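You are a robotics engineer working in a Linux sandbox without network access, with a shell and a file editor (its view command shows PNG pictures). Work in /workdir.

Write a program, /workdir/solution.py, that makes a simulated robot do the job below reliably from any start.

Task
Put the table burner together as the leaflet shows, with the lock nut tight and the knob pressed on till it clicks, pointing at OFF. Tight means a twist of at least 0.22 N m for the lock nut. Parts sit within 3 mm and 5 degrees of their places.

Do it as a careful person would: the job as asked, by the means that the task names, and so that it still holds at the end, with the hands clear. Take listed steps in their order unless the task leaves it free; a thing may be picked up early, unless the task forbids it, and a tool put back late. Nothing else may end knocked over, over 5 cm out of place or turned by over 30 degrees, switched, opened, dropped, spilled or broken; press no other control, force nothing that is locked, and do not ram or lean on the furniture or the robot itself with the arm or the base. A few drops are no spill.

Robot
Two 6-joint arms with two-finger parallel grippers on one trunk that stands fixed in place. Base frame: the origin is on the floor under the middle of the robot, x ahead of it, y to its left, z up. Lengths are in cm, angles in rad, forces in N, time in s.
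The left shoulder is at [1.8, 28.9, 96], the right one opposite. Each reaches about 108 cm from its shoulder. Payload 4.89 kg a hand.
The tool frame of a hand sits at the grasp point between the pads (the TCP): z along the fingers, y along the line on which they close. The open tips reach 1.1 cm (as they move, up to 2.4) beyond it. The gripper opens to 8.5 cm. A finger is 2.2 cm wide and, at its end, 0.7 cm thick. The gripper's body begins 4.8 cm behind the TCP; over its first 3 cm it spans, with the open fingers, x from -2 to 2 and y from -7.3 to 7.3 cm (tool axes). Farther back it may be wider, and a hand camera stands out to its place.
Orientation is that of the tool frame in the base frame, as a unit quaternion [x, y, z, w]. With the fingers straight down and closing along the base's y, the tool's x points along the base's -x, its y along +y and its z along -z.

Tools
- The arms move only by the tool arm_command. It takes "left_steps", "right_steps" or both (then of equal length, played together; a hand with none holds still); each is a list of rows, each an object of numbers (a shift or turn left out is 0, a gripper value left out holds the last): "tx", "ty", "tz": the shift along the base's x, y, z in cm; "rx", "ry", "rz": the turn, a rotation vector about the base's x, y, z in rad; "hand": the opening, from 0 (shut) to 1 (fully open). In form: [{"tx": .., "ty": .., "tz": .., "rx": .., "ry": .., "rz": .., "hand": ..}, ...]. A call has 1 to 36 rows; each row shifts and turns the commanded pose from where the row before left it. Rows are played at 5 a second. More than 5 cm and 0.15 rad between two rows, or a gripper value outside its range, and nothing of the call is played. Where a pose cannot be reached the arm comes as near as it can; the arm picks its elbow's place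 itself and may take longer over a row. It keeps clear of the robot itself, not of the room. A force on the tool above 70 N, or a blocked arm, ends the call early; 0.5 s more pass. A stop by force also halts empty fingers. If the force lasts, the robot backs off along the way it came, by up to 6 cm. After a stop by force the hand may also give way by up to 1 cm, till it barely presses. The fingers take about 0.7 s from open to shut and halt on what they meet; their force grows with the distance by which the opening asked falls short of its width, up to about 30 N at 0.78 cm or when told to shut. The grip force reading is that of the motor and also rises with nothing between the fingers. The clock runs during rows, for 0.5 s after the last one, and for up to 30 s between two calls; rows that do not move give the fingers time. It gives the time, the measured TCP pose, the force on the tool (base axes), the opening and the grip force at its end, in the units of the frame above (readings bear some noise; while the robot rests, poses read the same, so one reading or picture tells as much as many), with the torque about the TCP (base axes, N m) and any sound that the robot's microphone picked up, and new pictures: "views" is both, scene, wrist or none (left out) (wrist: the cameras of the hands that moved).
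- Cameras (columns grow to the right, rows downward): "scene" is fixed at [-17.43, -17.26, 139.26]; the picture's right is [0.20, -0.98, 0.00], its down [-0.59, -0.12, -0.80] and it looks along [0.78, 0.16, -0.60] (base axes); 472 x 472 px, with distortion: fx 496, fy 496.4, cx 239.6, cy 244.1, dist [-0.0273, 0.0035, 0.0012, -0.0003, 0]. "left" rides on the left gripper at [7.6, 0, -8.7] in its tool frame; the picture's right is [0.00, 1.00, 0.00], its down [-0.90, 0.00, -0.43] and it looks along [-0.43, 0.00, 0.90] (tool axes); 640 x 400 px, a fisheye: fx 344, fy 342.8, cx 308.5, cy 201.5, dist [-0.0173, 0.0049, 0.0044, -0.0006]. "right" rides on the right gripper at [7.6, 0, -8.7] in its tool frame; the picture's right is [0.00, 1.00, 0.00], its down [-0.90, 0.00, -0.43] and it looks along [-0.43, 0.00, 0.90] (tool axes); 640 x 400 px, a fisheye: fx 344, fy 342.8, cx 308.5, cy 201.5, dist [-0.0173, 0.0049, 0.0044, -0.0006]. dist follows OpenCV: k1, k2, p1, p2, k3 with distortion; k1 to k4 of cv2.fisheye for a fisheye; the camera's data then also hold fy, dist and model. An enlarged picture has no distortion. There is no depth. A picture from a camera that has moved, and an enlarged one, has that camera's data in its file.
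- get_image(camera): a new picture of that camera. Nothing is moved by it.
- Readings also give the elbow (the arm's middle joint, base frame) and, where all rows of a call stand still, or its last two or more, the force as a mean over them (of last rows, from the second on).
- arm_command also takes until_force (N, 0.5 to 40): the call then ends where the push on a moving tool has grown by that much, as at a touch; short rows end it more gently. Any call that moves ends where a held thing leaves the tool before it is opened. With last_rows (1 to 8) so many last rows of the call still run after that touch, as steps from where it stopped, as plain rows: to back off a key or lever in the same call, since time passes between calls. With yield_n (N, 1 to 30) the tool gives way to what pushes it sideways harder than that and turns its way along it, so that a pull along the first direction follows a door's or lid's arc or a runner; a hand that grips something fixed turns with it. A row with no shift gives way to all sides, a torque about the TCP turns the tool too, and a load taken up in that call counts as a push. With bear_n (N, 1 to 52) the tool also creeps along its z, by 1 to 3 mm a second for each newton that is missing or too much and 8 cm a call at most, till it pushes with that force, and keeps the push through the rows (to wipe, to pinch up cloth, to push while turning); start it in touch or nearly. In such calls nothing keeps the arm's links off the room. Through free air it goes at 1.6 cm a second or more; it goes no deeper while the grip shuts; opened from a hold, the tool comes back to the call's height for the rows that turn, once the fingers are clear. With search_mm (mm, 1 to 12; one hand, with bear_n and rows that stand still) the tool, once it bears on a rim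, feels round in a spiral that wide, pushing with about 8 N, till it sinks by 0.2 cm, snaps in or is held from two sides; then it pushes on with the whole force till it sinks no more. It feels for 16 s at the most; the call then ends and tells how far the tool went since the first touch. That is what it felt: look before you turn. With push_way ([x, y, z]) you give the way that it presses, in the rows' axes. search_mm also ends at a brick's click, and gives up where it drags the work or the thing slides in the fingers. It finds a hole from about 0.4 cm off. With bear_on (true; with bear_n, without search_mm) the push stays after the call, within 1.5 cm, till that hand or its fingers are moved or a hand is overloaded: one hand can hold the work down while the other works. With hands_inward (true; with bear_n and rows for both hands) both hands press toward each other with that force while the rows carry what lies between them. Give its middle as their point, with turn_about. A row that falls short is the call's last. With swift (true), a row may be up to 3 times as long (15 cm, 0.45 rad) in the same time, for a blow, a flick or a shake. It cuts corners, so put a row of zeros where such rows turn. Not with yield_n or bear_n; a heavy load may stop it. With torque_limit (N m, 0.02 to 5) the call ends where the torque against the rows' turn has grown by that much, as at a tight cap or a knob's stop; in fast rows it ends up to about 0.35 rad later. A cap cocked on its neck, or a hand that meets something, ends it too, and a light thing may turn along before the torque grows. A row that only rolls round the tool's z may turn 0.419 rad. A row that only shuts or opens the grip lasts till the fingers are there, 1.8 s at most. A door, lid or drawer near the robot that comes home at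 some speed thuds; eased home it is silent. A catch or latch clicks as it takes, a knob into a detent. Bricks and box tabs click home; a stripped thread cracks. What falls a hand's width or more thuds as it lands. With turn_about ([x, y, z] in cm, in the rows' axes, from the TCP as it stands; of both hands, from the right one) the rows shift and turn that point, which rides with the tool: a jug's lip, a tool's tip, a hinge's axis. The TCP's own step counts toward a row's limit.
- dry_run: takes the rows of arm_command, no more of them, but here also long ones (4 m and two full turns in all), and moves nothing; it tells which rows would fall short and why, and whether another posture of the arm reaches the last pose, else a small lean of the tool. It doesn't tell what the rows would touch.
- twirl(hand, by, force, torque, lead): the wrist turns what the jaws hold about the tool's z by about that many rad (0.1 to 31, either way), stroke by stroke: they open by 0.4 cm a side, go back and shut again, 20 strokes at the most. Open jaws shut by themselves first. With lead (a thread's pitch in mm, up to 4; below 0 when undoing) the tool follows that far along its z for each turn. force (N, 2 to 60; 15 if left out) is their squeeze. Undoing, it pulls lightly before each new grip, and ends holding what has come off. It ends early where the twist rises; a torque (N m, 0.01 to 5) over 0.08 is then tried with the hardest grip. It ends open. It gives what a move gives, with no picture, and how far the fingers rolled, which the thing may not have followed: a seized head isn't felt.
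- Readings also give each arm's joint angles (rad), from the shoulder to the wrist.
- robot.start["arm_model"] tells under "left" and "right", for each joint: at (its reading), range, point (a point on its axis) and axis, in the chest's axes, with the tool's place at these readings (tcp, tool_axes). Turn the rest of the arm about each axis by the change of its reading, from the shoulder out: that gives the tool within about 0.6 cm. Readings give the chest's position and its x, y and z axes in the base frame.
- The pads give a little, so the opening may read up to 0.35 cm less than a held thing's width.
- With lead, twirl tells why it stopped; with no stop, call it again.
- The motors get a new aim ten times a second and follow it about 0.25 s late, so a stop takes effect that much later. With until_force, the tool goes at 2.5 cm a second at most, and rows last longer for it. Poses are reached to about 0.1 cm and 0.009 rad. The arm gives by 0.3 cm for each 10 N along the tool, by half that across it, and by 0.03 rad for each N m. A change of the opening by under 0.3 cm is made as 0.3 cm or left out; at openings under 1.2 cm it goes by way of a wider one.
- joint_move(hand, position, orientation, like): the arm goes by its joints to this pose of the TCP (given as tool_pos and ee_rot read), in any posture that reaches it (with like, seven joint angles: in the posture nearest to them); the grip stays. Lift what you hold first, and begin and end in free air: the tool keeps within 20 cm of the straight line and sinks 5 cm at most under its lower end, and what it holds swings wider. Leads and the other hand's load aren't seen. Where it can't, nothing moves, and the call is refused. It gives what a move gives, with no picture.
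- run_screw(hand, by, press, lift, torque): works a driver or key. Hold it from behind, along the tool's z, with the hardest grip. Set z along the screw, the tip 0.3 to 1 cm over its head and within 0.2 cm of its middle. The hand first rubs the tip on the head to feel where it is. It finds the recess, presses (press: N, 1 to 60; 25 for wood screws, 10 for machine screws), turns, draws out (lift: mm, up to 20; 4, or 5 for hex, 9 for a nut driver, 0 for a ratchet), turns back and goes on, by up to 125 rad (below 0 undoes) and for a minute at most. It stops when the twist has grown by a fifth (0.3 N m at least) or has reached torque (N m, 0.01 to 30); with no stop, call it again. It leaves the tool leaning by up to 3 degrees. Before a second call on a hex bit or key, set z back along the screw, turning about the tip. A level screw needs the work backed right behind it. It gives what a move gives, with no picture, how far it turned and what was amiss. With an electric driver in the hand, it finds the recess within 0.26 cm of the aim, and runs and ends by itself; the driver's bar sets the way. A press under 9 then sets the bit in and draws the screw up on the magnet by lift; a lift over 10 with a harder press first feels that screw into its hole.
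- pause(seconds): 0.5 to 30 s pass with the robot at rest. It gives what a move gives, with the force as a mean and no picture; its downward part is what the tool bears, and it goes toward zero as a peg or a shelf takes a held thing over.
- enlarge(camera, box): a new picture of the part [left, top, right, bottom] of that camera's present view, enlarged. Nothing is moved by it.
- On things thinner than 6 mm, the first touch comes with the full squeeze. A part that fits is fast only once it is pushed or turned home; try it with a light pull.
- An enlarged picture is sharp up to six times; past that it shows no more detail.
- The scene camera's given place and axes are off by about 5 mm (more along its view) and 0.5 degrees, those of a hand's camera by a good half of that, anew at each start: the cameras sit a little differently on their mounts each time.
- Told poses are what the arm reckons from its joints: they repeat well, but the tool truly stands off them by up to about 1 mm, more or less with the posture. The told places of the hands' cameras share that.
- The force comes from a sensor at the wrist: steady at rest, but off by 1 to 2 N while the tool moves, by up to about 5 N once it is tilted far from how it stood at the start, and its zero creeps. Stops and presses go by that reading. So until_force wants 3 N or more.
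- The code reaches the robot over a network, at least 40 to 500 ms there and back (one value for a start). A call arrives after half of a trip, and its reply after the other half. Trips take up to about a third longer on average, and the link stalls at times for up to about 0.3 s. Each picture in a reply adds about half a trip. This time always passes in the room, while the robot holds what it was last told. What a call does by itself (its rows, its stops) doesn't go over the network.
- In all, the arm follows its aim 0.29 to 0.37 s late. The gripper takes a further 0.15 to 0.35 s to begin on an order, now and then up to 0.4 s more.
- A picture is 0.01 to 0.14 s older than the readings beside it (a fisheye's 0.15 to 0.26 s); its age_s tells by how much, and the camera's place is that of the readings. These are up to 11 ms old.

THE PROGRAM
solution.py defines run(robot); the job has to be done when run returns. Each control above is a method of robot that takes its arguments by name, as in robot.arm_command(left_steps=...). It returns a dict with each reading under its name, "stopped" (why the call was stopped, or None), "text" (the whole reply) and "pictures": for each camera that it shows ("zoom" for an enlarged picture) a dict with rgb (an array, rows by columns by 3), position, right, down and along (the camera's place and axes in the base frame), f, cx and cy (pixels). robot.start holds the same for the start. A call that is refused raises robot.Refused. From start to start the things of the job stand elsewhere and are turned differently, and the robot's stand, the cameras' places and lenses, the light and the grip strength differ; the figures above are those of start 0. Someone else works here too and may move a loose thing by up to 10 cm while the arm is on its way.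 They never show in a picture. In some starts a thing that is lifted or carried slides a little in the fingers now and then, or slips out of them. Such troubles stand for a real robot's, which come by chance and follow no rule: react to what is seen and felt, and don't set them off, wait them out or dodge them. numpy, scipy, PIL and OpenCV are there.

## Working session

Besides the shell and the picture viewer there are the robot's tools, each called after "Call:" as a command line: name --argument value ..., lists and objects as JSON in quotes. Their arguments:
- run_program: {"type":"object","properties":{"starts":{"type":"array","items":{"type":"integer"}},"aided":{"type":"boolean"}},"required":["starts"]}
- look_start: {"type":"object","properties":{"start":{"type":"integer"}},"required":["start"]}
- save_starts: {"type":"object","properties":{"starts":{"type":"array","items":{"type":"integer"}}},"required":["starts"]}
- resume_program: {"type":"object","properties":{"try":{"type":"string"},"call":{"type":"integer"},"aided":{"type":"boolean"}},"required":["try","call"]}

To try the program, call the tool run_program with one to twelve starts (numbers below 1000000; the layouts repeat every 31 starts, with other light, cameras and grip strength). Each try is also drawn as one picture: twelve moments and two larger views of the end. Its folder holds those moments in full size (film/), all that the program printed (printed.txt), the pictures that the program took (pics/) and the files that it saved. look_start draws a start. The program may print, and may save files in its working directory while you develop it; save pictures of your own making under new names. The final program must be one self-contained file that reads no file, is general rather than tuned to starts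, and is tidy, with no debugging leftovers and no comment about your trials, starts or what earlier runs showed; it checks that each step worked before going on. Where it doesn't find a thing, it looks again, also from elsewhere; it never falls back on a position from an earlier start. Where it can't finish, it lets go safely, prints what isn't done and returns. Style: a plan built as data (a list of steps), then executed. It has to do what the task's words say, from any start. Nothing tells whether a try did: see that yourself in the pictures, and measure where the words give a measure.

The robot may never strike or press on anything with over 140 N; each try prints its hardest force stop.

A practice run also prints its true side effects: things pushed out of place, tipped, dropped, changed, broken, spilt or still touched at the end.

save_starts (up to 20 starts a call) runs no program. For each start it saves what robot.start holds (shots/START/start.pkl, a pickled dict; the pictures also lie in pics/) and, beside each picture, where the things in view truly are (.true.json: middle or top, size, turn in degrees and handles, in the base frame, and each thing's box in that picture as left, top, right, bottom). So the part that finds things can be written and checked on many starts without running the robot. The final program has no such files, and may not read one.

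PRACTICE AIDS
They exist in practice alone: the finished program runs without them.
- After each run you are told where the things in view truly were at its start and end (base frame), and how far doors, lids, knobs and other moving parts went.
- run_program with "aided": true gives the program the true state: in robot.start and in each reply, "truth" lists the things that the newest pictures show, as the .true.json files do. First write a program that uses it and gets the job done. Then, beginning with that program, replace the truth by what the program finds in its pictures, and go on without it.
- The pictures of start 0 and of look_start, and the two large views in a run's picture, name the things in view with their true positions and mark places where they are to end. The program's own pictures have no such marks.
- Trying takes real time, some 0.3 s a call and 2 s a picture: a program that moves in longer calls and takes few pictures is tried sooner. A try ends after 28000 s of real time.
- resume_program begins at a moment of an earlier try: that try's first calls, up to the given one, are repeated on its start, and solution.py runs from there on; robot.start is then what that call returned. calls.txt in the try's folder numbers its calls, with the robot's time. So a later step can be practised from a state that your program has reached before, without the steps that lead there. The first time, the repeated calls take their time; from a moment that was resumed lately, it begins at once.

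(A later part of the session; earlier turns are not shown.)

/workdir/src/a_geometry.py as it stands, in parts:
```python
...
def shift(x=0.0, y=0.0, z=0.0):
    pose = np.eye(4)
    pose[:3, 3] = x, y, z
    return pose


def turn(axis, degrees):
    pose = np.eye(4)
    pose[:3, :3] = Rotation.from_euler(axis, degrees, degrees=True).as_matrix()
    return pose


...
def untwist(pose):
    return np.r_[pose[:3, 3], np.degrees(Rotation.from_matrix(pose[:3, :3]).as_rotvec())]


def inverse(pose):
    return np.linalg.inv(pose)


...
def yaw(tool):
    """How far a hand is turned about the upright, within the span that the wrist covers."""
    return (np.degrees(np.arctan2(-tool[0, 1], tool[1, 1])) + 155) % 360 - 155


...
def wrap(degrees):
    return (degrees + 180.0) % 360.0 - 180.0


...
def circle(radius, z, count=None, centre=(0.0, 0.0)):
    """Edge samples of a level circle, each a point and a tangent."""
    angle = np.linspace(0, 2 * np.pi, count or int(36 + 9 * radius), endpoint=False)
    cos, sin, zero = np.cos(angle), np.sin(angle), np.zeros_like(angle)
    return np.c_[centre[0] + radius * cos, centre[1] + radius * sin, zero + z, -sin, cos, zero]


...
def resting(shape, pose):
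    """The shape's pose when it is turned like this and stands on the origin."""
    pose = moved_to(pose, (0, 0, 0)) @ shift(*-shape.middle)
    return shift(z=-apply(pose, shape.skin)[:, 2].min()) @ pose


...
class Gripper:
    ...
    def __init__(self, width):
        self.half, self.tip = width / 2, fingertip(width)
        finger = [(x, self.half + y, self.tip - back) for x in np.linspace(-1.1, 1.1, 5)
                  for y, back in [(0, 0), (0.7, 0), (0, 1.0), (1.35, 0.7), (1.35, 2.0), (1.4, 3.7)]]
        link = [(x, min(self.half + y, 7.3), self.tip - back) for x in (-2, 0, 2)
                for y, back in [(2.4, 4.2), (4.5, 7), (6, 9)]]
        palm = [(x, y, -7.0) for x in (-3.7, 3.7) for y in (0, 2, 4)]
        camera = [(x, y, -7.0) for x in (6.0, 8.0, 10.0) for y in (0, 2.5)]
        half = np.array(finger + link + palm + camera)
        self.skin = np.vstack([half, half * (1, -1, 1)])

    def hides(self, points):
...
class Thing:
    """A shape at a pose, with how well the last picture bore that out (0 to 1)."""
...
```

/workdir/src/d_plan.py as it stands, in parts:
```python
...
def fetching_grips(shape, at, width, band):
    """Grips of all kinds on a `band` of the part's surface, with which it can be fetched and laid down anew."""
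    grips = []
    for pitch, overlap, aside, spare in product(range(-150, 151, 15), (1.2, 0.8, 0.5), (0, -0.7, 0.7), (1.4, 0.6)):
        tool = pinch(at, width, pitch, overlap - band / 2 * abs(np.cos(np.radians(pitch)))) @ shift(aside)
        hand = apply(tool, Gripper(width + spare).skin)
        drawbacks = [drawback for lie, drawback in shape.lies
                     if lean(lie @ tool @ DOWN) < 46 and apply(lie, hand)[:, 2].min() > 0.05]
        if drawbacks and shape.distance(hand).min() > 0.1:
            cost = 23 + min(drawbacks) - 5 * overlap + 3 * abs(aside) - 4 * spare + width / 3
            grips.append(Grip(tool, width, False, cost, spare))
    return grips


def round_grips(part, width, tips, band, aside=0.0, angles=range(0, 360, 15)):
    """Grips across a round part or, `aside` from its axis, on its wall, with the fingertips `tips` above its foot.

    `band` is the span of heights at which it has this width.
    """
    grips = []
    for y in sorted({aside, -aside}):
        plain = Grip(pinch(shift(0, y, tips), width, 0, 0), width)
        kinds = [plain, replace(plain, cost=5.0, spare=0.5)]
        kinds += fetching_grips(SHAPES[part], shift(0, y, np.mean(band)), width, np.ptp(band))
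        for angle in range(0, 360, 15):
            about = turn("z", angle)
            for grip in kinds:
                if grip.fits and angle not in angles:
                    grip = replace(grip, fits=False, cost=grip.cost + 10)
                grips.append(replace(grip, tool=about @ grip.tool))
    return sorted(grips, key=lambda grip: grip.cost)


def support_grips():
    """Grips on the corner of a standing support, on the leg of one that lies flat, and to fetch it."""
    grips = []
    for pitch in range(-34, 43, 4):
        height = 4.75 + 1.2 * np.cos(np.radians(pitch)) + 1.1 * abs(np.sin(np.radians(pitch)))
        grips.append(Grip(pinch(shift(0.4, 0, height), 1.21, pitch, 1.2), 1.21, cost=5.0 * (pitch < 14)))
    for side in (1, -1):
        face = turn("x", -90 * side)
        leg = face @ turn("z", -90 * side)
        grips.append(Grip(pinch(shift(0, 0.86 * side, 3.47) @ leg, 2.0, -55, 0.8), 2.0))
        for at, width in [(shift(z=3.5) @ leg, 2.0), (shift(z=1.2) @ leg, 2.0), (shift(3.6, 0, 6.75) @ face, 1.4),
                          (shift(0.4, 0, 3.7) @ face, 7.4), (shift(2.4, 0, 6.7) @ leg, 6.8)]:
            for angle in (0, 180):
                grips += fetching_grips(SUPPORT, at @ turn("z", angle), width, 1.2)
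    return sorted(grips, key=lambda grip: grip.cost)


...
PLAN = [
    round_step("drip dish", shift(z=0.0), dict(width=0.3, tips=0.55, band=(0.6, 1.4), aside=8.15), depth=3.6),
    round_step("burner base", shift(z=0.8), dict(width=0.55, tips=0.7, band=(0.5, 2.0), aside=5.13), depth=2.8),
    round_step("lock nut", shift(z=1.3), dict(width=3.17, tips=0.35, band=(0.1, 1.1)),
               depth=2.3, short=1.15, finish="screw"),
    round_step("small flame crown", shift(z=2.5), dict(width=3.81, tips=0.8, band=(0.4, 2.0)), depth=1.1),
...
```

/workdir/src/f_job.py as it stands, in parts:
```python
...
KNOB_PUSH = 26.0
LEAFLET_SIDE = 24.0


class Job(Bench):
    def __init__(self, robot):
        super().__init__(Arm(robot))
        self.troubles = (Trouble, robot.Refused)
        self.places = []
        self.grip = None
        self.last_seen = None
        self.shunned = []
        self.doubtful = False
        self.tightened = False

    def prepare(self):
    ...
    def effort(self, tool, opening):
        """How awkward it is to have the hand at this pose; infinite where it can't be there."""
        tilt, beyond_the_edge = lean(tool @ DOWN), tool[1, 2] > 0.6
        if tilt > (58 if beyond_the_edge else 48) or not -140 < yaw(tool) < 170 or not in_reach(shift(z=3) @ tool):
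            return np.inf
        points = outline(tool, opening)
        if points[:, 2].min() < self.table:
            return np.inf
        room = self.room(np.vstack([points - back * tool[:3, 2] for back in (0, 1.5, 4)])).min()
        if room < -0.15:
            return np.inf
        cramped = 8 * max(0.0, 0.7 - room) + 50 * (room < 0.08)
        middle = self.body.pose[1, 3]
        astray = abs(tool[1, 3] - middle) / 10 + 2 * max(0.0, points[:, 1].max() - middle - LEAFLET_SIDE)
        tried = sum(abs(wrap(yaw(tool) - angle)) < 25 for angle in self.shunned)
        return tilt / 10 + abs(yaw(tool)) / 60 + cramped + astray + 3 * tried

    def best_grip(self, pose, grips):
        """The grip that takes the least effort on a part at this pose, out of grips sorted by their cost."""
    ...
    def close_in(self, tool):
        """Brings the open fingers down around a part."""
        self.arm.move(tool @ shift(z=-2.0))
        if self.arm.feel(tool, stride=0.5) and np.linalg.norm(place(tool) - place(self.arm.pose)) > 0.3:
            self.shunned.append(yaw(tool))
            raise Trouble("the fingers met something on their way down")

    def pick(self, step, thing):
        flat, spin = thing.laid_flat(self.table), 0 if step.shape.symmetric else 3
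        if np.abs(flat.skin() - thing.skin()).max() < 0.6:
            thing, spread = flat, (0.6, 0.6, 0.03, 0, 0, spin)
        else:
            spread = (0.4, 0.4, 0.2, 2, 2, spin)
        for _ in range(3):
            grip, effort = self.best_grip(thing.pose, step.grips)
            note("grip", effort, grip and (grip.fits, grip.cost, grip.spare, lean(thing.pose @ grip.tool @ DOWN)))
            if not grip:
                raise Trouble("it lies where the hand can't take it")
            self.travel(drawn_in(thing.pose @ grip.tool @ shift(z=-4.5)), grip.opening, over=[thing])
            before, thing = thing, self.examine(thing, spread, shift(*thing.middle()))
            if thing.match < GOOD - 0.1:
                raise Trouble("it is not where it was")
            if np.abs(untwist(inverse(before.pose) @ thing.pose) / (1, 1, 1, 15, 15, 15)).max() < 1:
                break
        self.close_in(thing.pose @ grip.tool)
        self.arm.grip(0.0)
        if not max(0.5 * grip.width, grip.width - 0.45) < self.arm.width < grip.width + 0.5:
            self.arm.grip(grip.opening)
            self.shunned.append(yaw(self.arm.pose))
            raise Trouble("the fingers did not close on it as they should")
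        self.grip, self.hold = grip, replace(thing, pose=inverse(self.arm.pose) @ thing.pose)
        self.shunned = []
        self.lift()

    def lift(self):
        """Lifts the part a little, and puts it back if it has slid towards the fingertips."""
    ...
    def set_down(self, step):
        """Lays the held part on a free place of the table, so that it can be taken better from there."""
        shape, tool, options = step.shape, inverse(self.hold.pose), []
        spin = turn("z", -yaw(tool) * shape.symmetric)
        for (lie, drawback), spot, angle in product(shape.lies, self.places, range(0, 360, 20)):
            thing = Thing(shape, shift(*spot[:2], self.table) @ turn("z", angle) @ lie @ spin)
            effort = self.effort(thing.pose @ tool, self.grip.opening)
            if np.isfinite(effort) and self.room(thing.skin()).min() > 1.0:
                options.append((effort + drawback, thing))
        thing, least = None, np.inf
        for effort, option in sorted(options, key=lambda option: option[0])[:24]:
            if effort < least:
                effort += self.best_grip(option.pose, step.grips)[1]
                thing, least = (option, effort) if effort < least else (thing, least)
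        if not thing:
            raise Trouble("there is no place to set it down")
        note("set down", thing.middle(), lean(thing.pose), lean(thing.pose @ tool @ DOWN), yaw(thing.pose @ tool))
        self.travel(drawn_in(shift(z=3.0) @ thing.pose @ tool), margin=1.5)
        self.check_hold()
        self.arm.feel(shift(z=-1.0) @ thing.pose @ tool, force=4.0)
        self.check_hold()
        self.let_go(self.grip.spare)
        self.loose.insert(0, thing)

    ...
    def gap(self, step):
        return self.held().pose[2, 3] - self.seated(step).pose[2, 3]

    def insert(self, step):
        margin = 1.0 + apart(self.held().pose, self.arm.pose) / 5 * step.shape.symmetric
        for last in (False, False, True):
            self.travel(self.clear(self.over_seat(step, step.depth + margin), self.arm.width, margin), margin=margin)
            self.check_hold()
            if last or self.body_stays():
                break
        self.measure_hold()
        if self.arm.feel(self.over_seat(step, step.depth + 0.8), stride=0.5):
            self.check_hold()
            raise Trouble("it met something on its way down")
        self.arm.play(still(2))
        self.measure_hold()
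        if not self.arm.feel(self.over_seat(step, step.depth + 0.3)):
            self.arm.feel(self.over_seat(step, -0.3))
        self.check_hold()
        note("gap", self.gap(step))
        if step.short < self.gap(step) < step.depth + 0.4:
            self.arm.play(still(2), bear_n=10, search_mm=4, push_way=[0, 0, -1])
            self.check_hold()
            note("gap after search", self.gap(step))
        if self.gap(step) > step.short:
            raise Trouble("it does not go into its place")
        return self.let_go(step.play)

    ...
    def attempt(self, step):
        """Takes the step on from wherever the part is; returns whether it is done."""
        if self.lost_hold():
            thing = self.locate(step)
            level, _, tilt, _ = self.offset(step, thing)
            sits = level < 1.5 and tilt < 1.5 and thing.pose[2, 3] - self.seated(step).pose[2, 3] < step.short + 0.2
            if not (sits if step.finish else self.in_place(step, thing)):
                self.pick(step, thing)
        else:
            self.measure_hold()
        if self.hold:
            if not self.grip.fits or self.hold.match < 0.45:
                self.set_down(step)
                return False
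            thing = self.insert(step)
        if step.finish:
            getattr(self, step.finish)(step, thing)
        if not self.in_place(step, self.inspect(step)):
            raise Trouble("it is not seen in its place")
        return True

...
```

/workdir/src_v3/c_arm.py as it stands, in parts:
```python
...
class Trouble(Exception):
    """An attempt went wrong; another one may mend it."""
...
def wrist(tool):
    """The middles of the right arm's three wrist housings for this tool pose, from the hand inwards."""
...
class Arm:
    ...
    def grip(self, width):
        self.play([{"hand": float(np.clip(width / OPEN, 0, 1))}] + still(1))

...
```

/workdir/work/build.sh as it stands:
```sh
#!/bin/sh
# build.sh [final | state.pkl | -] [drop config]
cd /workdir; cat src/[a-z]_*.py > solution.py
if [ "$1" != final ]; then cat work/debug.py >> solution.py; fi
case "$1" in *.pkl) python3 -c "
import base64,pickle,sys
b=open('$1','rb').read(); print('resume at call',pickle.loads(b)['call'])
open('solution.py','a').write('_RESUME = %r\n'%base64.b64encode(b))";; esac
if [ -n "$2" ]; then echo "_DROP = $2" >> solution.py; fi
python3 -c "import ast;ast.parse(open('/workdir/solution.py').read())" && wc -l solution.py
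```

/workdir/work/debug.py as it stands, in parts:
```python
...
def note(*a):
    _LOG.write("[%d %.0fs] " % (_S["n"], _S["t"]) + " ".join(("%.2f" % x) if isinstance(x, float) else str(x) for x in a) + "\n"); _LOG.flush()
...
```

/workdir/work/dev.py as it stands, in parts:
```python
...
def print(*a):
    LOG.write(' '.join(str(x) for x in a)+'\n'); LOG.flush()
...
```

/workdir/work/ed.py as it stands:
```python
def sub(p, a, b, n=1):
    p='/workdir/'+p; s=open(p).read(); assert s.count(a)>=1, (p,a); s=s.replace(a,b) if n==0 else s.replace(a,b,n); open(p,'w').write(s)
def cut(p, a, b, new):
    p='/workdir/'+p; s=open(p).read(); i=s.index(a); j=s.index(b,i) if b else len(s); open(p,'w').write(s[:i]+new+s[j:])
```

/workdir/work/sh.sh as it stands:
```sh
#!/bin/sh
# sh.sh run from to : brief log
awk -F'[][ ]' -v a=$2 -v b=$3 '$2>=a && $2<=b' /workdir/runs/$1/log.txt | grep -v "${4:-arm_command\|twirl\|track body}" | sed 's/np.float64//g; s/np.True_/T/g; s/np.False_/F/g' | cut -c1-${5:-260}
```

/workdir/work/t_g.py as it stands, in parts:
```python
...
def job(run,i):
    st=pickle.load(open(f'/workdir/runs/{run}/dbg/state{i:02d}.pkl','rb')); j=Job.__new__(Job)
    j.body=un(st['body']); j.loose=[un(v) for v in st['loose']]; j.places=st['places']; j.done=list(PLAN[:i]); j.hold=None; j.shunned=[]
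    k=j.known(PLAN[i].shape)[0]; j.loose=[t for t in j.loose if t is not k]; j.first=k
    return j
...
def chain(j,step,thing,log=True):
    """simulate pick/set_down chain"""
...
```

View /workdir/work/a.png

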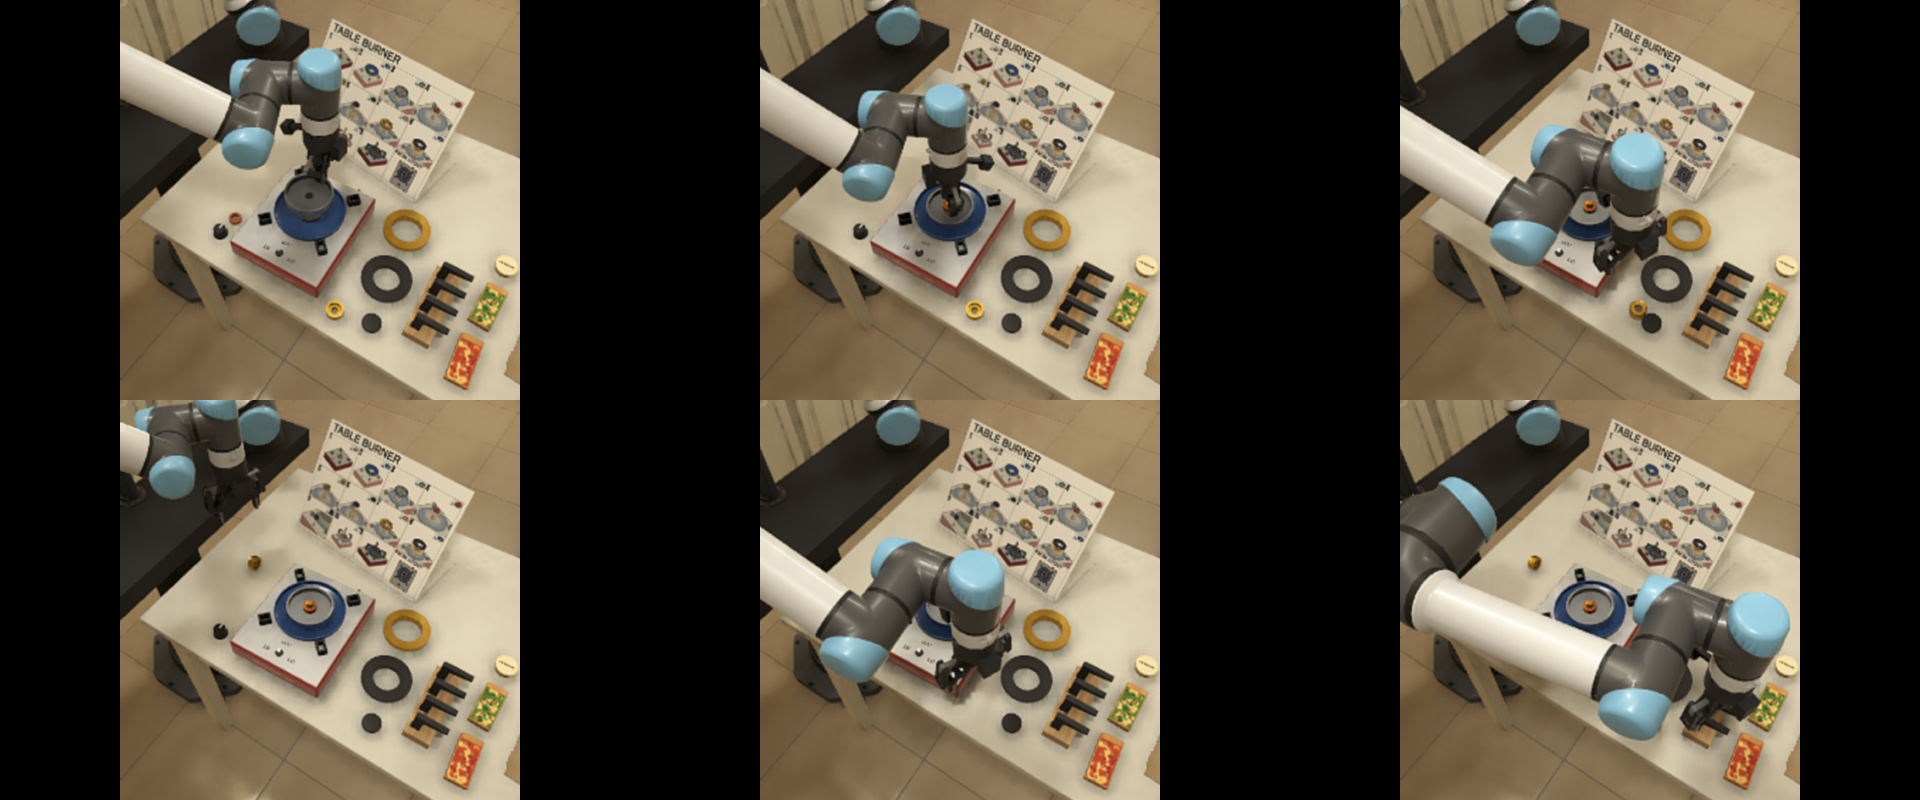

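```bash
cd /workdir; for r in "186 189" "218 221" "250 253" "278 281" "310 313" "341 344" "368 371"; do work/sh.sh 021_start17 $r "track\|TROUBLE\|search" 150; done; cat runs/021_start17/printed.txt | tail -30
```

```text
[186 578s]     arm_command 20  [5.21] [38.88, 1.38, 80.25] F [-0.8, -0.2, 0.3] M [0.08, -0.08, 0.01] w 5.24 0.10 
[188 580s]     arm_command 3   [37.16, 1.4, 78.53] F [-1.0, -0.9, 3.2] M [0.15, -0.32, -0.1] w 5.24 0.20 
[189 581s]     arm_command 6 {'until_force': 5.0}  [37.06, 1.39, 78.42] F [-2.9, 0.4, 0.8] M [0.09, -0.18, 0.01] w 5.24 0.00 stopped in row 2 (right h
[218 662s]     arm_command 20  [5.21] [38.89, 1.33, 80.23] F [-0.9, 0.2, 0.0] M [0.04, -0.06, 0.04] w 5.24 0.10 
[220 665s]     arm_command 3   [37.04, 1.38, 78.51] F [-2.9, -0.6, 1.6] M [0.1, -0.26, -0.05] w 5.24 0.00 
[221 666s]     arm_command 5 {'until_force': 5.0}  [36.97, 1.42, 78.42] F [-2.0, 0.3, 0.9] M [0.06, -0.15, 0.02] w 5.24 0.00 stopped in row 3 (right h
[250 752s]     arm_command 20  [5.21] [38.79, 1.32, 80.42] F [-0.6, 0.1, 0.5] M [0.07, -0.06, 0.02] w 5.24 0.10 
[252 755s]     arm_command 3   [37.08, 1.46, 78.52] F [-2.7, 0.7, 2.6] M [0.03, -0.37, 0.05] w 5.24 0.10 
[253 756s]     arm_command 5 {'until_force': 5.0}  [36.9, 1.45, 78.33] F [-3.4, -0.2, 0.5] M [0.11, -0.23, -0.07] w 5.24 0.10 stopped in row 3 (right 
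[278 826s]     arm_command 20  [5.21] [38.81, 1.43, 80.24] F [-0.9, 0.0, 0.4] M [0.08, -0.09, 0.0] w 5.24 0.00 
[280 829s]     arm_command 3   [37.11, 1.42, 78.49] F [-1.7, -0.8, 1.1] M [0.12, -0.18, -0.06] w 5.24 0.00 
[281 830s]     arm_command 6 {'until_force': 5.0}  [37.02, 1.37, 78.43] F [-3.2, 0.3, 0.7] M [0.02, -0.18, 0.02] w 5.24 0.00 stopped in row 3 (right h
[310 911s]     arm_command 20  [5.21] [38.88, 1.34, 80.21] F [-0.8, -0.2, 0.7] M [0.09, -0.09, -0.02] w 5.24 0.00 
[312 913s]     arm_command 3   [37.09, 1.31, 78.49] F [-1.1, -0.3, 2.3] M [0.08, -0.25, -0.02] w 5.24 0.00 
[313 914s]     arm_command 5 {'until_force': 5.0}  [37.02, 1.38, 78.44] F [-4.2, 0.2, 0.4] M [0.06, -0.21, 0.02] w 5.24 0.00 stopped in row 2 (right h
[341 1005s]     arm_command 20  [5.21] [38.86, 1.36, 80.4] F [-1.0, -0.1, 0.8] M [0.07, -0.14, 0.03] w 5.24 0.00 
[343 1007s]     arm_command 3   [37.11, 1.37, 78.53] F [-1.3, 0.2, 1.3] M [0.02, -0.15, 0.02] w 5.24 0.20 
[344 1008s]     arm_command 6 {'until_force': 5.0}  [37.05, 1.43, 78.49] F [-1.9, -0.2, 0.4] M [0.07, -0.13, -0.01] w 5.24 0.00 stopped in row 3 (righ
[368 1084s]     arm_command 20  [5.21] [38.86, 1.29, 80.13] F [-0.9, -0.2, 0.4] M [0.09, -0.08, 0.0] w 5.24 0.10 
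[370 1086s]     arm_command 3   [37.07, 1.45, 78.53] F [-0.7, 1.1, 2.1] M [-0.04, -0.19, 0.13] w 5.24 0.10 
[371 1088s]     arm_command 6 {'until_force': 5.0}  [36.74, 1.5, 78.21] F [-4.6, 0.3, 1.1] M [0.01, -0.3, 0.03] w 5.24 0.10 stopped in row 4 (right ha
The drip dish: a move was stopped in row 6 (right hand): the held thing left the tool; the commanded pose is now the measured one
The small flame crown: dropped for a test
The small flame crown: the fingers met something on their way down
The small flame crown: the fingers met something on their way down
The small flame crown: the fingers met something on their way down
The small flame crown: the fingers met something on their way down
The small flame crown: the fingers met something on their way down
The small flame crown: the fingers met something on their way down
The small flame crown: the fingers met something on their way down
The small flame crown: the fingers met something on their way down
Stopped, as the small flame crown could not be put on. Not done: small flame crown, small enamel disc, large flame crown, enamel ring, gas knob, pan support, pan support, pan support, pan support.
```

```bash
cd /workdir; cp -r src src_v4; cat work/ed.py; python3 - <<'E'
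import sys; sys.path.insert(0,'/workdir/work')
from ed import *
A='src/a_geometry.py'; C='src/c_arm.py'; D='src/d_plan.py'; E='src/e_bench.py'; F='src/f_job.py'
sub(A,'''        palm = [(x, y, -7.0) for x in (-3.7, 3.7) for y in (0, 2, 4)]
        camera = [(x, y, -7.0) for x in (6.0, 8.0, 10.0) for y in (0, 2.5)]
        half = np.array(finger + link + palm + camera)
        self.skin = np.vstack([half, half * (1, -1, 1)])
''','''        camera = [(x, y, -7.0) for x in (6.0, 8.0, 10.0) for y in (0, 2.5)]
        half = np.array(finger + link + camera)
        self.skin = np.vstack([half, half * (1, -1, 1)] + [circle(5.2, z, 16)[:, :3] for z in (-7.2, -10.0)])
''')
sub(D,'cost = 23 + min','cost = 32 + min')
sub(D,'replace(grip, fits=False, cost=grip.cost + 10)','replace(grip, fits=False, cost=grip.cost + 19)')
sub(D,'range(-34, 43, 4)','range(-34, 27, 4)')
sub(F,'''        tried = sum(abs(wrap(yaw(tool) - angle)) < 25 for angle in self.shunned)
        return tilt / 10 + abs(yaw(tool)) / 60 + cramped + astray + 3 * tried
''','''        astray += 4 * max(0.0, TRUNK_SIDE - wrist(tool)[:, 0].min())
        tried = sum(np.linalg.norm(untwist(inverse(other) @ tool)[3:]) < 25 for other in self.shunned)
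        return tilt / 10 + abs(yaw(tool)) / 60 + cramped + astray + 5 * tried
''')
sub(F,'LEAFLET_SIDE = 24.0\n','LEAFLET_SIDE = 24.0\nTRUNK_SIDE = 16.0\n')
sub(F,'self.shunned.append(yaw(tool))','self.shunned.append(tool)')
sub(F,'self.shunned.append(yaw(self.arm.pose))','self.shunned.append(self.arm.pose)')
cut(F,'        thing, least = None, np.inf\n        for effort, option in sorted','        note("set down"','''        options.sort(key=lambda option: option[0])
        for grips, count in ([grip for grip in step.grips if grip.fits], 80), (step.grips, 24):
            totals = [(effort + self.best_grip(option.pose, grips)[1], option) for effort, option in options[:count]]
            least, thing = min(totals, key=lambda total: total[0], default=(np.inf, None))
            if least < 45:
                break
        if not np.isfinite(least):
            raise Trouble("there is no place to set it down")
''')
E
sed -n '/def set_down/,/self.loose.insert/p' src/f_job.py; grep -n "wrap(" src/*.py
```

```text
def sub(p, a, b, n=1):
    p='/workdir/'+p; s=open(p).read(); assert s.count(a)>=1, (p,a); s=s.replace(a,b) if n==0 else s.replace(a,b,n); open(p,'w').write(s)
def cut(p, a, b, new):
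    p='/workdir/'+p; s=open(p).read(); i=s.index(a); j=s.index(b,i) if b else len(s); open(p,'w').write(s[:i]+new+s[j:])
    def set_down(self, step):
        """Lays the held part on a free place of the table, so that it can be taken better from there."""
        shape, tool, options = step.shape, inverse(self.hold.pose), []
        spin = turn("z", -yaw(tool) * shape.symmetric)
        for (lie, drawback), spot, angle in product(shape.lies, self.places, range(0, 360, 20)):
            thing = Thing(shape, shift(*spot[:2], self.table) @ turn("z", angle) @ lie @ spin)
            effort = self.effort(thing.pose @ tool, self.grip.opening)
            if np.isfinite(effort) and self.room(thing.skin()).min() > 1.0:
                options.append((effort + drawback, thing))
        options.sort(key=lambda option: option[0])
        for grips, count in ([grip for grip in step.grips if grip.fits], 80), (step.grips, 24):
            totals = [(effort + self.best_grip(option.pose, grips)[1], option) for effort, option in options[:count]]
            least, thing = min(totals, key=lambda total: total[0], default=(np.inf, None))
            if least < 45:
                break
        if not np.isfinite(least):
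            raise Trouble("there is no place to set it down")
        note("set down", thing.middle(), lean(thing.pose), lean(thing.pose @ tool @ DOWN), yaw(thing.pose @ tool))
        self.travel(drawn_in(shift(z=3.0) @ thing.pose @ tool), margin=1.5)
        self.check_hold()
        self.arm.feel(shift(z=-1.0) @ thing.pose @ tool, force=4.0)
        self.check_hold()
        self.let_go(self.grip.spare)
        self.loose.insert(0, thing)
src/a_geometry.py:94:def wrap(degrees):
```

```bash
cd /workdir; python3 - <<'E'
import sys; sys.path.insert(0,'/workdir/work')
from ed import *
A='src/a_geometry.py'; C='src/c_arm.py'; D='src/d_plan.py'; E='src/e_bench.py'; F='src/f_job.py'
sub(A,'''def wrap(degrees):
    return (degrees + 180.0) % 360.0 - 180.0


''','')
sub(F,'if grip.fits], 80)','if grip.fits], None)')
sub(F,'''        self.shunned = []
        self.doubtful = False
''','''        self.shunned = []
        self.misses = 0
        self.doubtful = False
''')
sub(F,'''        self.shunned = []
        self.lift()''','''        self.shunned, self.misses = [], 0
        self.lift()''')
sub(F,'''        if self.gap(step) > step.short:
            raise''','''        if self.gap(step) > step.short:
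            self.misses += 1
            raise''')
sub(F,'if not self.grip.fits or self.hold.match < 0.45:','if not self.grip.fits or self.hold.match < 0.45 or self.misses > 1:')
E
cat > work/t_x.py <<'E'
import sys; sys.path.insert(0,'/workdir/work')
from t_g import *
def go(run,i,mid,T):
    j=job(run,i); step=PLAN[i]
    th=Thing(step.shape,shift(*mid,j.table)@resting(step.shape,T)); o,n=chain(j,step,th); print(run,step.part,mid,n,' '.join(o))
for roll in (90,-90):
  for a in (0,120,240): go('021_start2',9,(74,-10),turn('z',a)@turn('x',roll))
go('021_start7',8,(75,1.5),turn('z',-25)@turn('y',53))
go('021_start10',4,(32.7,3),turn('y',90)); go('021_start10',4,(32.7,3),turn('y',-90))
go('021_start17',3,(34.4,1.5),turn('y',90)); go('021_start17',3,(77.8,-19),turn('y',180))
go('021_start10',4,(78,-19),turn('y',180)); go('021_start10',7,(40,-19),turn('y',180));  go('021_start10',7,(40,-19),turn('y',90))
E
python3 work/t_x.py
```

```text
import 4.94626522064209 [384, 2400, 6696, 8160, 7728, 4224, 2784, 8208, 2594, 2594, 2594, 2594]
021_start2 pan support (74, -10) 1 grip(w1.4 fits 0 cost 21 eff 21 tilt 0 yaw 0 0.0s) down([ 77. -11.  75.] lean 90 0.3s) grip(w2.0 fits 1 cost 0 eff 7 tilt 55 yaw -70 0.0s)
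021_start2 pan support (74, -10) 1 grip(w1.4 fits 0 cost 21 eff 22 tilt 0 yaw -60 0.0s) down([34.  4. 75.] lean 90 0.3s) grip(w2.0 fits 1 cost 0 eff 8 tilt 55 yaw -110 0.0s)
021_start2 pan support (74, -10) 1 grip(w2.0 fits 0 cost 21 eff 22 tilt 0 yaw -30 0.0s) down([ 77. -11.  75.] lean 90 0.4s) grip(w2.0 fits 1 cost 0 eff 7 tilt 55 yaw -70 0.0s)
021_start2 pan support (74, -10) 1 grip(w1.4 fits 0 cost 21 eff 21 tilt 0 yaw 0 0.0s) down([34.  4. 75.] lean 90 0.4s) grip(w2.0 fits 1 cost 0 eff 8 tilt 55 yaw -110 0.0s)
021_start2 pan support (74, -10) 1 grip(w2.0 fits 0 cost 21 eff 22 tilt 0 yaw 30 0.0s) down([ 77. -11.  75.] lean 90 0.3s) grip(w2.0 fits 1 cost 0 eff 7 tilt 55 yaw -90 0.0s)
021_start2 pan support (74, -10) 1 grip(w2.0 fits 0 cost 21 eff 22 tilt 0 yaw -30 0.0s) down([ 29. -15.  75.] lean 90 0.3s) grip(w2.0 fits 1 cost 0 eff 7 tilt 55 yaw -50 0.0s)
021_start7 pan support (75, 1.5) 0 grip(w1.2 fits 1 cost 0 eff 4 tilt 27 yaw -25 0.0s)
021_start10 small enamel disc (32.7, 3) 1 grip(w4.2 fits 0 cost 25 eff 30 tilt 45 yaw 0 0.1s) down([33.  3. 75.] lean 0 1.7s) grip(w4.2 fits 1 cost 0 eff 1 tilt 0 yaw 0 0.1s)
021_start10 small enamel disc (32.7, 3) 2 grip(w4.2 fits 0 cost 42 eff 42 tilt 0 yaw 0 0.2s) down([33.  3. 76.] lean 90 2.9s) grip(w4.2 fits 0 cost 24 eff 30 tilt 45 yaw 60 0.1s) down([33.  3. 75.] lean 0 1.1s) grip(w4.2 fits 1 cost 0 eff 1 tilt 0 yaw -5 0.1s)
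021_start17 small flame crown (34.4, 1.5) 1 grip(w3.8 fits 0 cost 27 eff 34 tilt 45 yaw 0 0.1s) down([34.  2. 75.] lean 0 1.0s) grip(w3.8 fits 1 cost 0 eff 1 tilt 0 yaw 0 0.0s)
021_start17 small flame crown (77.8, -19) 2 grip(w3.8 fits 0 cost 44 eff 52 tilt 45 yaw -45 0.8s) down([ 30. -16.  76.] lean 90 2.9s) grip(w3.8 fits 0 cost 22 eff 29 tilt 47 yaw -80 0.1s) down([34.  2. 75.] lean 0 1.0s) grip(w3.8 fits 1 cost 0 eff 1 tilt 0 yaw -0 0.0s)
021_start10 small enamel disc (78, -19) 2 grip(w4.2 fits 0 cost 46 eff 53 tilt 45 yaw -45 0.6s) down([ 28. -17.  76.] lean 90 2.6s) grip(w4.2 fits 0 cost 25 eff 32 tilt 47 yaw -60 0.1s) down([33.  3. 75.] lean 0 1.5s) grip(w4.2 fits 1 cost 0 eff 1 tilt 0 yaw 5 0.0s)Traceback (most recent call last):
  File "/workdir/work/t_x.py", line 11, in <module>
    go('021_start10',4,(78,-19),turn('y',180)); go('021_start10',7,(40,-19),turn('y',180));  go('021_start10',7,(40,-19),turn('y',90))
                                                ~~^^^^^^^^^^^^^^^^^^^^^^^^^^^^^^^^^^^^^^^^
  File "/workdir/work/t_x.py", line 4, in go
    j=job(run,i); step=PLAN[i]
  File "/workdir/work/t_g.py", line 5, in job
    st=pickle.load(open(f'/workdir/runs/{run}/dbg/state{i:02d}.pkl','rb')); j=Job.__new__(Job)
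                   ~~~~^^^^^^^^^^^^^^^^^^^^^^^^^^^^^^^^^^^^^^^^^^^^^^^^^^
FileNotFoundError: [Errno 2] No such file or directory: '/workdir/runs/021_start10/dbg/state07.pkl'
```

```bash
cd /workdir; work/build.sh - "dict(steps=range(12),p=0.4,ps=0.7,times=1,span=(0.15,1.0))"
```

```text
1704 solution.py
```

Call:
run_program --starts '[2,7,10,17,4,26]' --aided true

```text
start 2: the program ran to its end; ended at 1964 s after 621 calls; force stops 0; side effects: none; picture: runs/022_start2/film.png
truly, at the start (base frame, cm): burner body middle [56.7, -7.5, 78.8], turned -1.0 degrees; pan support middle [91.5, -18.3, 78.1], turned -170.0 degrees; pan support middle [90.8, -13.9, 78.1], turned -170.0 degrees; pan support middle [90.1, -9.6, 78.1], turned -170.0 degrees; pan support middle [89.4, -5.3, 78.1], turned -170.0 degrees; drip dish middle [34.3, 3.6, 74.7], turned 6.0 degrees; burner base middle [28.8, -14.9, 75.0], turned -9.0 degrees; small flame crown middle [72.4, -22.3, 75.0], turned -11.0 degrees; small enamel disc middle [79.3, -22.2, 74.7], turned -18.0 degrees; large flame crown middle [77.2, 3.9, 75.0], turned -1.0 degrees; enamel ring middle [76.7, -10.6, 74.7], turned 1.0 degrees; lock nut middle [39.9, -11.3, 74.6], turned 3.0 degrees; gas knob middle [40.3, -16.5, 75.1], turned 2.0 degrees; leaflet middle [61.1, 24.4, 87.3], turned 0.0 degrees
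truly, at the end (base frame, cm): burner body middle [56.7, -7.5, 78.8], turned -1.0 degrees; pan support middle [62.3, -11.9, 83.6], turned -46.0 degrees; pan support middle [62.5, -0.6, 83.7], turned 44.0 degrees; pan support middle [51.0, -11.8, 83.6], turned -136.0 degrees; pan support middle [77.0, -3.9, 75.0], turned 165.0 degrees; drip dish middle [56.8, -6.2, 80.7], turned 18.0 degrees; burner base middle [56.8, -6.2, 81.8], turned -9.0 degrees; small flame crown middle [56.8, -6.3, 83.5], turned 38.0 degrees; small enamel disc middle [56.8, -6.3, 84.6], turned -15.0 degrees; large flame crown middle [56.8, -6.1, 83.1], turned 0.0 degrees; enamel ring middle [56.8, -6.1, 84.3], turned 1.0 degrees; lock nut middle [56.8, -6.2, 81.9], turned 34.0 degrees; gas knob middle [56.5, -19.0, 81.4], turned -2.0 degrees; leaflet middle [61.1, 24.4, 87.3], turned 0.0 degrees
The drip dish: dropped for a test
The small flame crown: dropped for a test
The pan support: dropped for a test
The pan support: it lies where the hand can't take it
The pan support: it lies where the hand can't take it
The pan support: it lies where the hand can't take it
The pan support: it lies where the hand can't take it
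The pan support: it lies where the hand can't take it
The pan support: it lies where the hand can't take it
The pan support: it lies where the hand can't take it
The pan support: it lies where the hand can't take it
The pan support: it lies where the hand can't take it
The pan support: dropped for a test
The pan support: dropped for a test
The pan support: dropped for a test

start 7: the program ran to its end; ended at 2049 s after 710 calls; force stops 0; side effects: none; picture: runs/022_start7/film.png
truly, at the start (base frame, cm): burner body middle [55.4, -6.2, 78.8], turned 1.0 degrees; pan support middle [89.9, -6.3, 78.1], turned 174.0 degrees; pan support middle [90.3, -1.9, 78.1], turned 174.0 degrees; pan support middle [90.8, 2.5, 78.1], turned 174.0 degrees; pan support middle [91.2, 6.9, 78.1], turned 174.0 degrees; drip dish middle [31.1, 2.0, 74.7], turned 8.0 degrees; burner base middle [29.7, -17.5, 75.0], turned 19.0 degrees; small flame crown middle [71.7, -18.0, 75.0], turned 20.0 degrees; small enamel disc middle [85.3, -20.5, 74.7], turned -31.0 degrees; large flame crown middle [75.7, 6.0, 75.0], turned 0.0 degrees; enamel ring middle [76.6, -7.4, 74.7], turned -3.0 degrees; lock nut middle [40.3, -14.4, 74.6], turned -3.0 degrees; gas knob middle [40.2, -20.7, 75.1], turned 3.0 degrees; leaflet middle [58.0, 26.4, 87.3], turned 1.0 degrees
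truly, at the end (base frame, cm): burner body middle [55.4, -6.2, 78.8], turned 1.0 degrees; pan support middle [61.2, -10.5, 83.7], turned -44.0 degrees; pan support middle [61.1, 0.8, 83.7], turned 46.0 degrees; pan support middle [49.8, -10.6, 83.6], turned -134.0 degrees; pan support middle [68.0, 8.7, 77.4], turned -84.0 degrees; drip dish middle [55.4, -4.9, 80.7], turned 7.0 degrees; burner base middle [55.5, -4.9, 81.8], turned 50.0 degrees; small flame crown middle [55.4, -5.0, 83.5], turned 20.0 degrees; small enamel disc middle [55.4, -5.0, 84.6], turned -146.0 degrees; large flame crown middle [55.4, -4.9, 83.1], turned 15.0 degrees; enamel ring middle [55.5, -4.8, 84.3], turned -3.0 degrees; lock nut middle [55.4, -4.9, 81.9], turned -16.0 degrees; gas knob middle [55.5, -17.7, 81.4], turned -2.0 degrees; leaflet middle [58.0, 26.4, 87.3], turned 1.0 degrees
The drip dish: dropped for a test
The burner base: dropped for a test
The small enamel disc: dropped for a test
The small enamel disc: a move was stopped in row 17 (right hand): the held thing left the tool; the commanded pose is now the measured one
The gas knob: dropped for a test
The pan support: dropped for a test
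The pan support: it lies where the hand can't take it
The pan support: it lies where the hand can't take it
The pan support: it lies where the hand can't take it
The pan support: it lies where the hand can't take it
The pan support: it lies where the hand can't take it
The pan support: it lies where the hand can't take it
The pan support: it lies where the hand can't take it
The pan support: it lies where the hand can't take it
The pan support: it lies where the hand can't take it
The pan support: dropped for a test
The pan support: dropped for a test
The pan support: dropped for a test

start 10: the program ran to its end; ended at 1366 s after 514 calls; force stops 0; side effects: none; picture: runs/022_start10/film.png
truly, at the start (base frame, cm): burner body middle [56.8, -4.3, 78.8], turned 2.0 degrees; pan support middle [90.7, -16.0, 78.1], turned -178.0 degrees; pan support middle [90.6, -11.6, 78.1], turned -178.0 degrees; pan support middle [90.4, -7.2, 78.1], turned -178.0 degrees; pan support middle [90.3, -2.8, 78.1], turned -178.0 degrees; drip dish middle [32.7, 3.1, 74.7], turned -3.0 degrees; burner base middle [28.1, -16.5, 75.0], turned -6.0 degrees; small flame crown middle [73.1, -17.8, 75.0], turned -3.0 degrees; small enamel disc middle [79.3, -19.8, 74.7], turned -14.0 degrees; large flame crown middle [78.0, 5.9, 75.0], turned -3.0 degrees; enamel ring middle [76.9, -7.4, 74.7], turned 0.0 degrees; lock nut middle [41.6, -10.7, 74.6], turned -9.0 degrees; gas knob middle [39.9, -20.9, 75.1], turned 22.0 degrees; leaflet middle [64.5, 26.9, 87.3], turned 0.0 degrees
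truly, at the end (base frame, cm): burner body middle [56.8, -4.3, 78.8], turned 2.0 degrees; pan support middle [62.6, -8.6, 83.6], turned -43.0 degrees; pan support middle [62.3, 2.7, 83.7], turned 47.0 degrees; pan support middle [51.3, -9.0, 83.7], turned -133.0 degrees; pan support middle [51.0, 2.4, 83.6], turned 137.0 degrees; drip dish middle [56.8, -3.0, 80.7], turned -6.0 degrees; burner base middle [56.8, -3.1, 81.8], turned -6.0 degrees; small flame crown middle [56.8, -3.1, 83.5], turned -3.0 degrees; small enamel disc middle [56.8, -3.2, 84.6], turned -12.0 degrees; large flame crown middle [56.8, -3.1, 83.1], turned 20.0 degrees; enamel ring middle [56.9, -3.0, 84.3], turned 0.0 degrees; lock nut middle [56.8, -3.1, 81.9], turned -18.0 degrees; gas knob middle [57.2, -15.9, 81.4], turned 1.0 degrees; leaflet middle [64.5, 26.9, 87.3], turned 0.0 degrees
The drip dish: dropped for a test
The lock nut: dropped for a test
The large flame crown: dropped for a test
The pan support: dropped for a test
The pan support: dropped for a test
The pan support: dropped for a test
The pan support: it lies where the hand can't take it
The pan support: the fingers met something on their way down
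The pan support: it lies where the hand can't take it

start 17: the program ran to its end; ended at 869 s after 288 calls; force stops 0; side effects: none; picture: runs/022_start17/film.png
truly, at the start (base frame, cm): burner body middle [57.3, -7.4, 78.8], turned 2.0 degrees; pan support middle [92.3, -16.4, 78.1], turned -179.0 degrees; pan support middle [92.2, -12.0, 78.1], turned -179.0 degrees; pan support middle [92.2, -7.6, 78.1], turned -179.0 degrees; pan support middle [92.1, -3.2, 78.1], turned -179.0 degrees; drip dish middle [34.4, 1.5, 74.7], turned -5.0 degrees; burner base middle [30.3, -15.8, 75.0], turned -11.0 degrees; small flame crown middle [73.7, -22.0, 75.0], turned -20.0 degrees; small enamel disc middle [81.7, -20.2, 74.7], turned 27.0 degrees; large flame crown middle [77.7, 4.3, 75.0], turned 1.0 degrees; enamel ring middle [79.5, -9.4, 74.7], turned 8.0 degrees; lock nut middle [40.7, -14.6, 74.6], turned 3.0 degrees; gas knob middle [40.2, -19.5, 75.1], turned 0.0 degrees; leaflet middle [56.8, 26.5, 87.3], turned -11.0 degrees
truly, at the end (base frame, cm): burner body middle [57.3, -7.4, 78.8], turned 2.0 degrees; pan support middle [92.3, -16.4, 78.1], turned -179.0 degrees; pan support middle [92.2, -12.0, 78.1], turned -179.0 degrees; pan support middle [92.2, -7.6, 78.1], turned -179.0 degrees; pan support middle [92.1, -3.2, 78.1], turned -179.0 degrees; drip dish middle [57.3, -6.2, 80.7], turned -2.0 degrees; burner base middle [57.2, -6.2, 81.8], turned -10.0 degrees; small flame crown middle [57.2, -6.2, 83.5], turned -15.0 degrees; small enamel disc middle [57.2, -6.2, 84.6], turned -42.0 degrees; large flame crown middle [79.6, 0.1, 75.9], turned -158.0 degrees; enamel ring middle [79.4, -9.4, 74.8], turned 6.0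 degrees; lock nut middle [57.2, -6.2, 81.9], turned -62.0 degrees; gas knob middle [40.2, -19.5, 75.1], turned 0.0 degrees; leaflet middle [56.8, 26.5, 87.3], turned -11.0 degrees
The drip dish: dropped for a test
The small enamel disc: dropped for a test
The large flame crown: dropped for a test
The large flame crown: it lies where the hand can't take it
The large flame crown: it lies where the hand can't take it
The large flame crown: it lies where the hand can't take it
The large flame crown: it lies where the hand can't take it
The large flame crown: it lies where the hand can't take it
The large flame crown: it lies where the hand can't take it
The large flame crown: it lies where the hand can't take it
The large flame crown: it lies where the hand can't take it
The large flame crown: it lies where the hand can't take it
Stopped, as the large flame crown could not be put on. Not done: large flame crown, enamel ring, gas knob, pan support, pan support, pan support, pan support.

start 4: the program ran to its end; ended at 1305 s after 545 calls; force stops 0; side effects: none; picture: runs/022_start4/film.png
truly, at the start (base frame, cm): burner body middle [56.5, -8.3, 78.8], turned -5.0 degrees; pan support middle [90.5, -8.5, 78.1], turned -175.0 degrees; pan support middle [90.2, -4.1, 78.1], turned -175.0 degrees; pan support middle [89.8, 0.3, 78.1], turned -175.0 degrees; pan support middle [89.4, 4.7, 78.1], turned -175.0 degrees; drip dish middle [30.8, 1.6, 74.7], turned -4.0 degrees; burner base middle [29.1, -17.0, 75.0], turned 14.0 degrees; small flame crown middle [73.7, -22.3, 75.0], turned 14.0 degrees; small enamel disc middle [83.2, -21.9, 74.7], turned 9.0 degrees; large flame crown middle [76.6, 4.4, 75.0], turned -3.0 degrees; enamel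 ring middle [77.2, -10.5, 74.7], turned 1.0 degrees; lock nut middle [39.9, -11.5, 74.6], turned -6.0 degrees; gas knob middle [40.4, -18.8, 75.1], turned 1.0 degrees; leaflet middle [62.1, 27.4, 87.3], turned -6.0 degrees
truly, at the end (base frame, cm): burner body middle [56.5, -8.3, 78.8], turned -5.0 degrees; pan support middle [61.8, -13.2, 83.7], turned -50.0 degrees; pan support middle [62.8, -2.0, 83.6], turned 40.0 degrees; pan support middle [50.5, -12.2, 83.6], turned -140.0 degrees; pan support middle [51.5, -0.9, 83.7], turned 130.0 degrees; drip dish middle [56.7, -7.1, 80.7], turned -5.0 degrees; burner base middle [56.6, -7.0, 81.8], turned 18.0 degrees; small flame crown middle [56.6, -7.1, 83.5], turned -69.0 degrees; small enamel disc middle [56.6, -7.2, 84.6], turned 12.0 degrees; large flame crown middle [56.7, -7.1, 83.1], turned -2.0 degrees; enamel ring middle [56.7, -7.1, 84.3], turned 1.0 degrees; lock nut middle [56.6, -7.1, 81.9], turned -9.0 degrees; gas knob middle [55.5, -19.8, 81.4], turned -5.0 degrees; leaflet middle [62.1, 27.4, 87.3], turned -6.0 degrees
The burner base: dropped for a test
The lock nut: it is not where it was
The small flame crown: dropped for a test
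The small flame crown: a move was stopped in row 7 (right hand): the held thing left the tool; the commanded pose is now the measured one
The small enamel disc: dropped for a test
The small enamel disc: the fingers met something on their way down
The gas knob: dropped for a test
The pan support: dropped for a test
The pan support: dropped for a test
The pan support: dropped for a test

start 26: the program ran to its end; ended at 1582 s after 600 calls; force stops 0; side effects: none; picture: runs/022_start26/film.png
truly, at the start (base frame, cm): burner body middle [55.6, -5.6, 78.8], turned 1.0 degrees; pan support middle [90.9, -6.2, 78.1], turned 175.0 degrees; pan support middle [91.2, -1.8, 78.1], turned 175.0 degrees; pan support middle [91.6, 2.6, 78.1], turned 175.0 degrees; pan support middle [91.9, 6.9, 78.1], turned 175.0 degrees; drip dish middle [30.8, 6.9, 74.7], turned 0.0 degrees; burner base middle [29.3, -17.5, 75.0], turned 5.0 degrees; small flame crown middle [73.7, -23.0, 75.0], turned -2.0 degrees; small enamel disc middle [86.3, -19.1, 74.7], turned 2.0 degrees; large flame crown middle [76.4, 5.2, 75.0], turned -9.0 degrees; enamel ring middle [75.9, -8.9, 74.7], turned 3.0 degrees; lock nut middle [40.1, -8.7, 74.6], turned -2.0 degrees; gas knob middle [39.5, -22.5, 75.1], turned -9.0 degrees; leaflet middle [66.6, 26.2, 87.3], turned -4.0 degrees
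truly, at the end (base frame, cm): burner body middle [55.6, -5.6, 78.8], turned 1.0 degrees; pan support middle [61.3, -10.0, 83.6], turned -44.0 degrees; pan support middle [61.2, 1.3, 83.6], turned 46.0 degrees; pan support middle [50.1, -10.1, 83.6], turned -134.0 degrees; pan support middle [89.0, 6.1, 76.1], turned 176.0 degrees; drip dish middle [55.6, -4.3, 80.7], turned 1.0 degrees; burner base middle [55.7, -4.3, 81.8], turned 2.0 degrees; small flame crown middle [55.6, -4.3, 83.5], turned -2.0 degrees; small enamel disc middle [55.6, -4.3, 84.6], turned 2.0 degrees; large flame crown middle [55.7, -4.4, 83.1], turned -9.0 degrees; enamel ring middle [55.7, -4.4, 84.3], turned -5.0 degrees; lock nut middle [55.6, -4.4, 81.9], turned -17.0 degrees; gas knob middle [55.8, -17.2, 81.4], turned 0.0 degrees; leaflet middle [66.6, 26.2, 87.3], turned -4.0 degrees
The drip dish: dropped for a test
The burner base: dropped for a test
The lock nut: dropped for a test
The enamel ring: dropped for a test
The gas knob: dropped for a test
The pan support: dropped for a test
The pan support: it lies where the hand can't take it
The pan support: it lies where the hand can't take it
The pan support: it lies where the hand can't take it
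The pan support: it lies where the hand can't take it
The pan support: it lies where the hand can't take it
The pan support: it lies where the hand can't take it
The pan support: it lies where the hand can't take it
The pan support: it lies where the hand can't take it
The pan support: it lies where the hand can't take it
The pan support: dropped for a test
The pan support: dropped for a test
```

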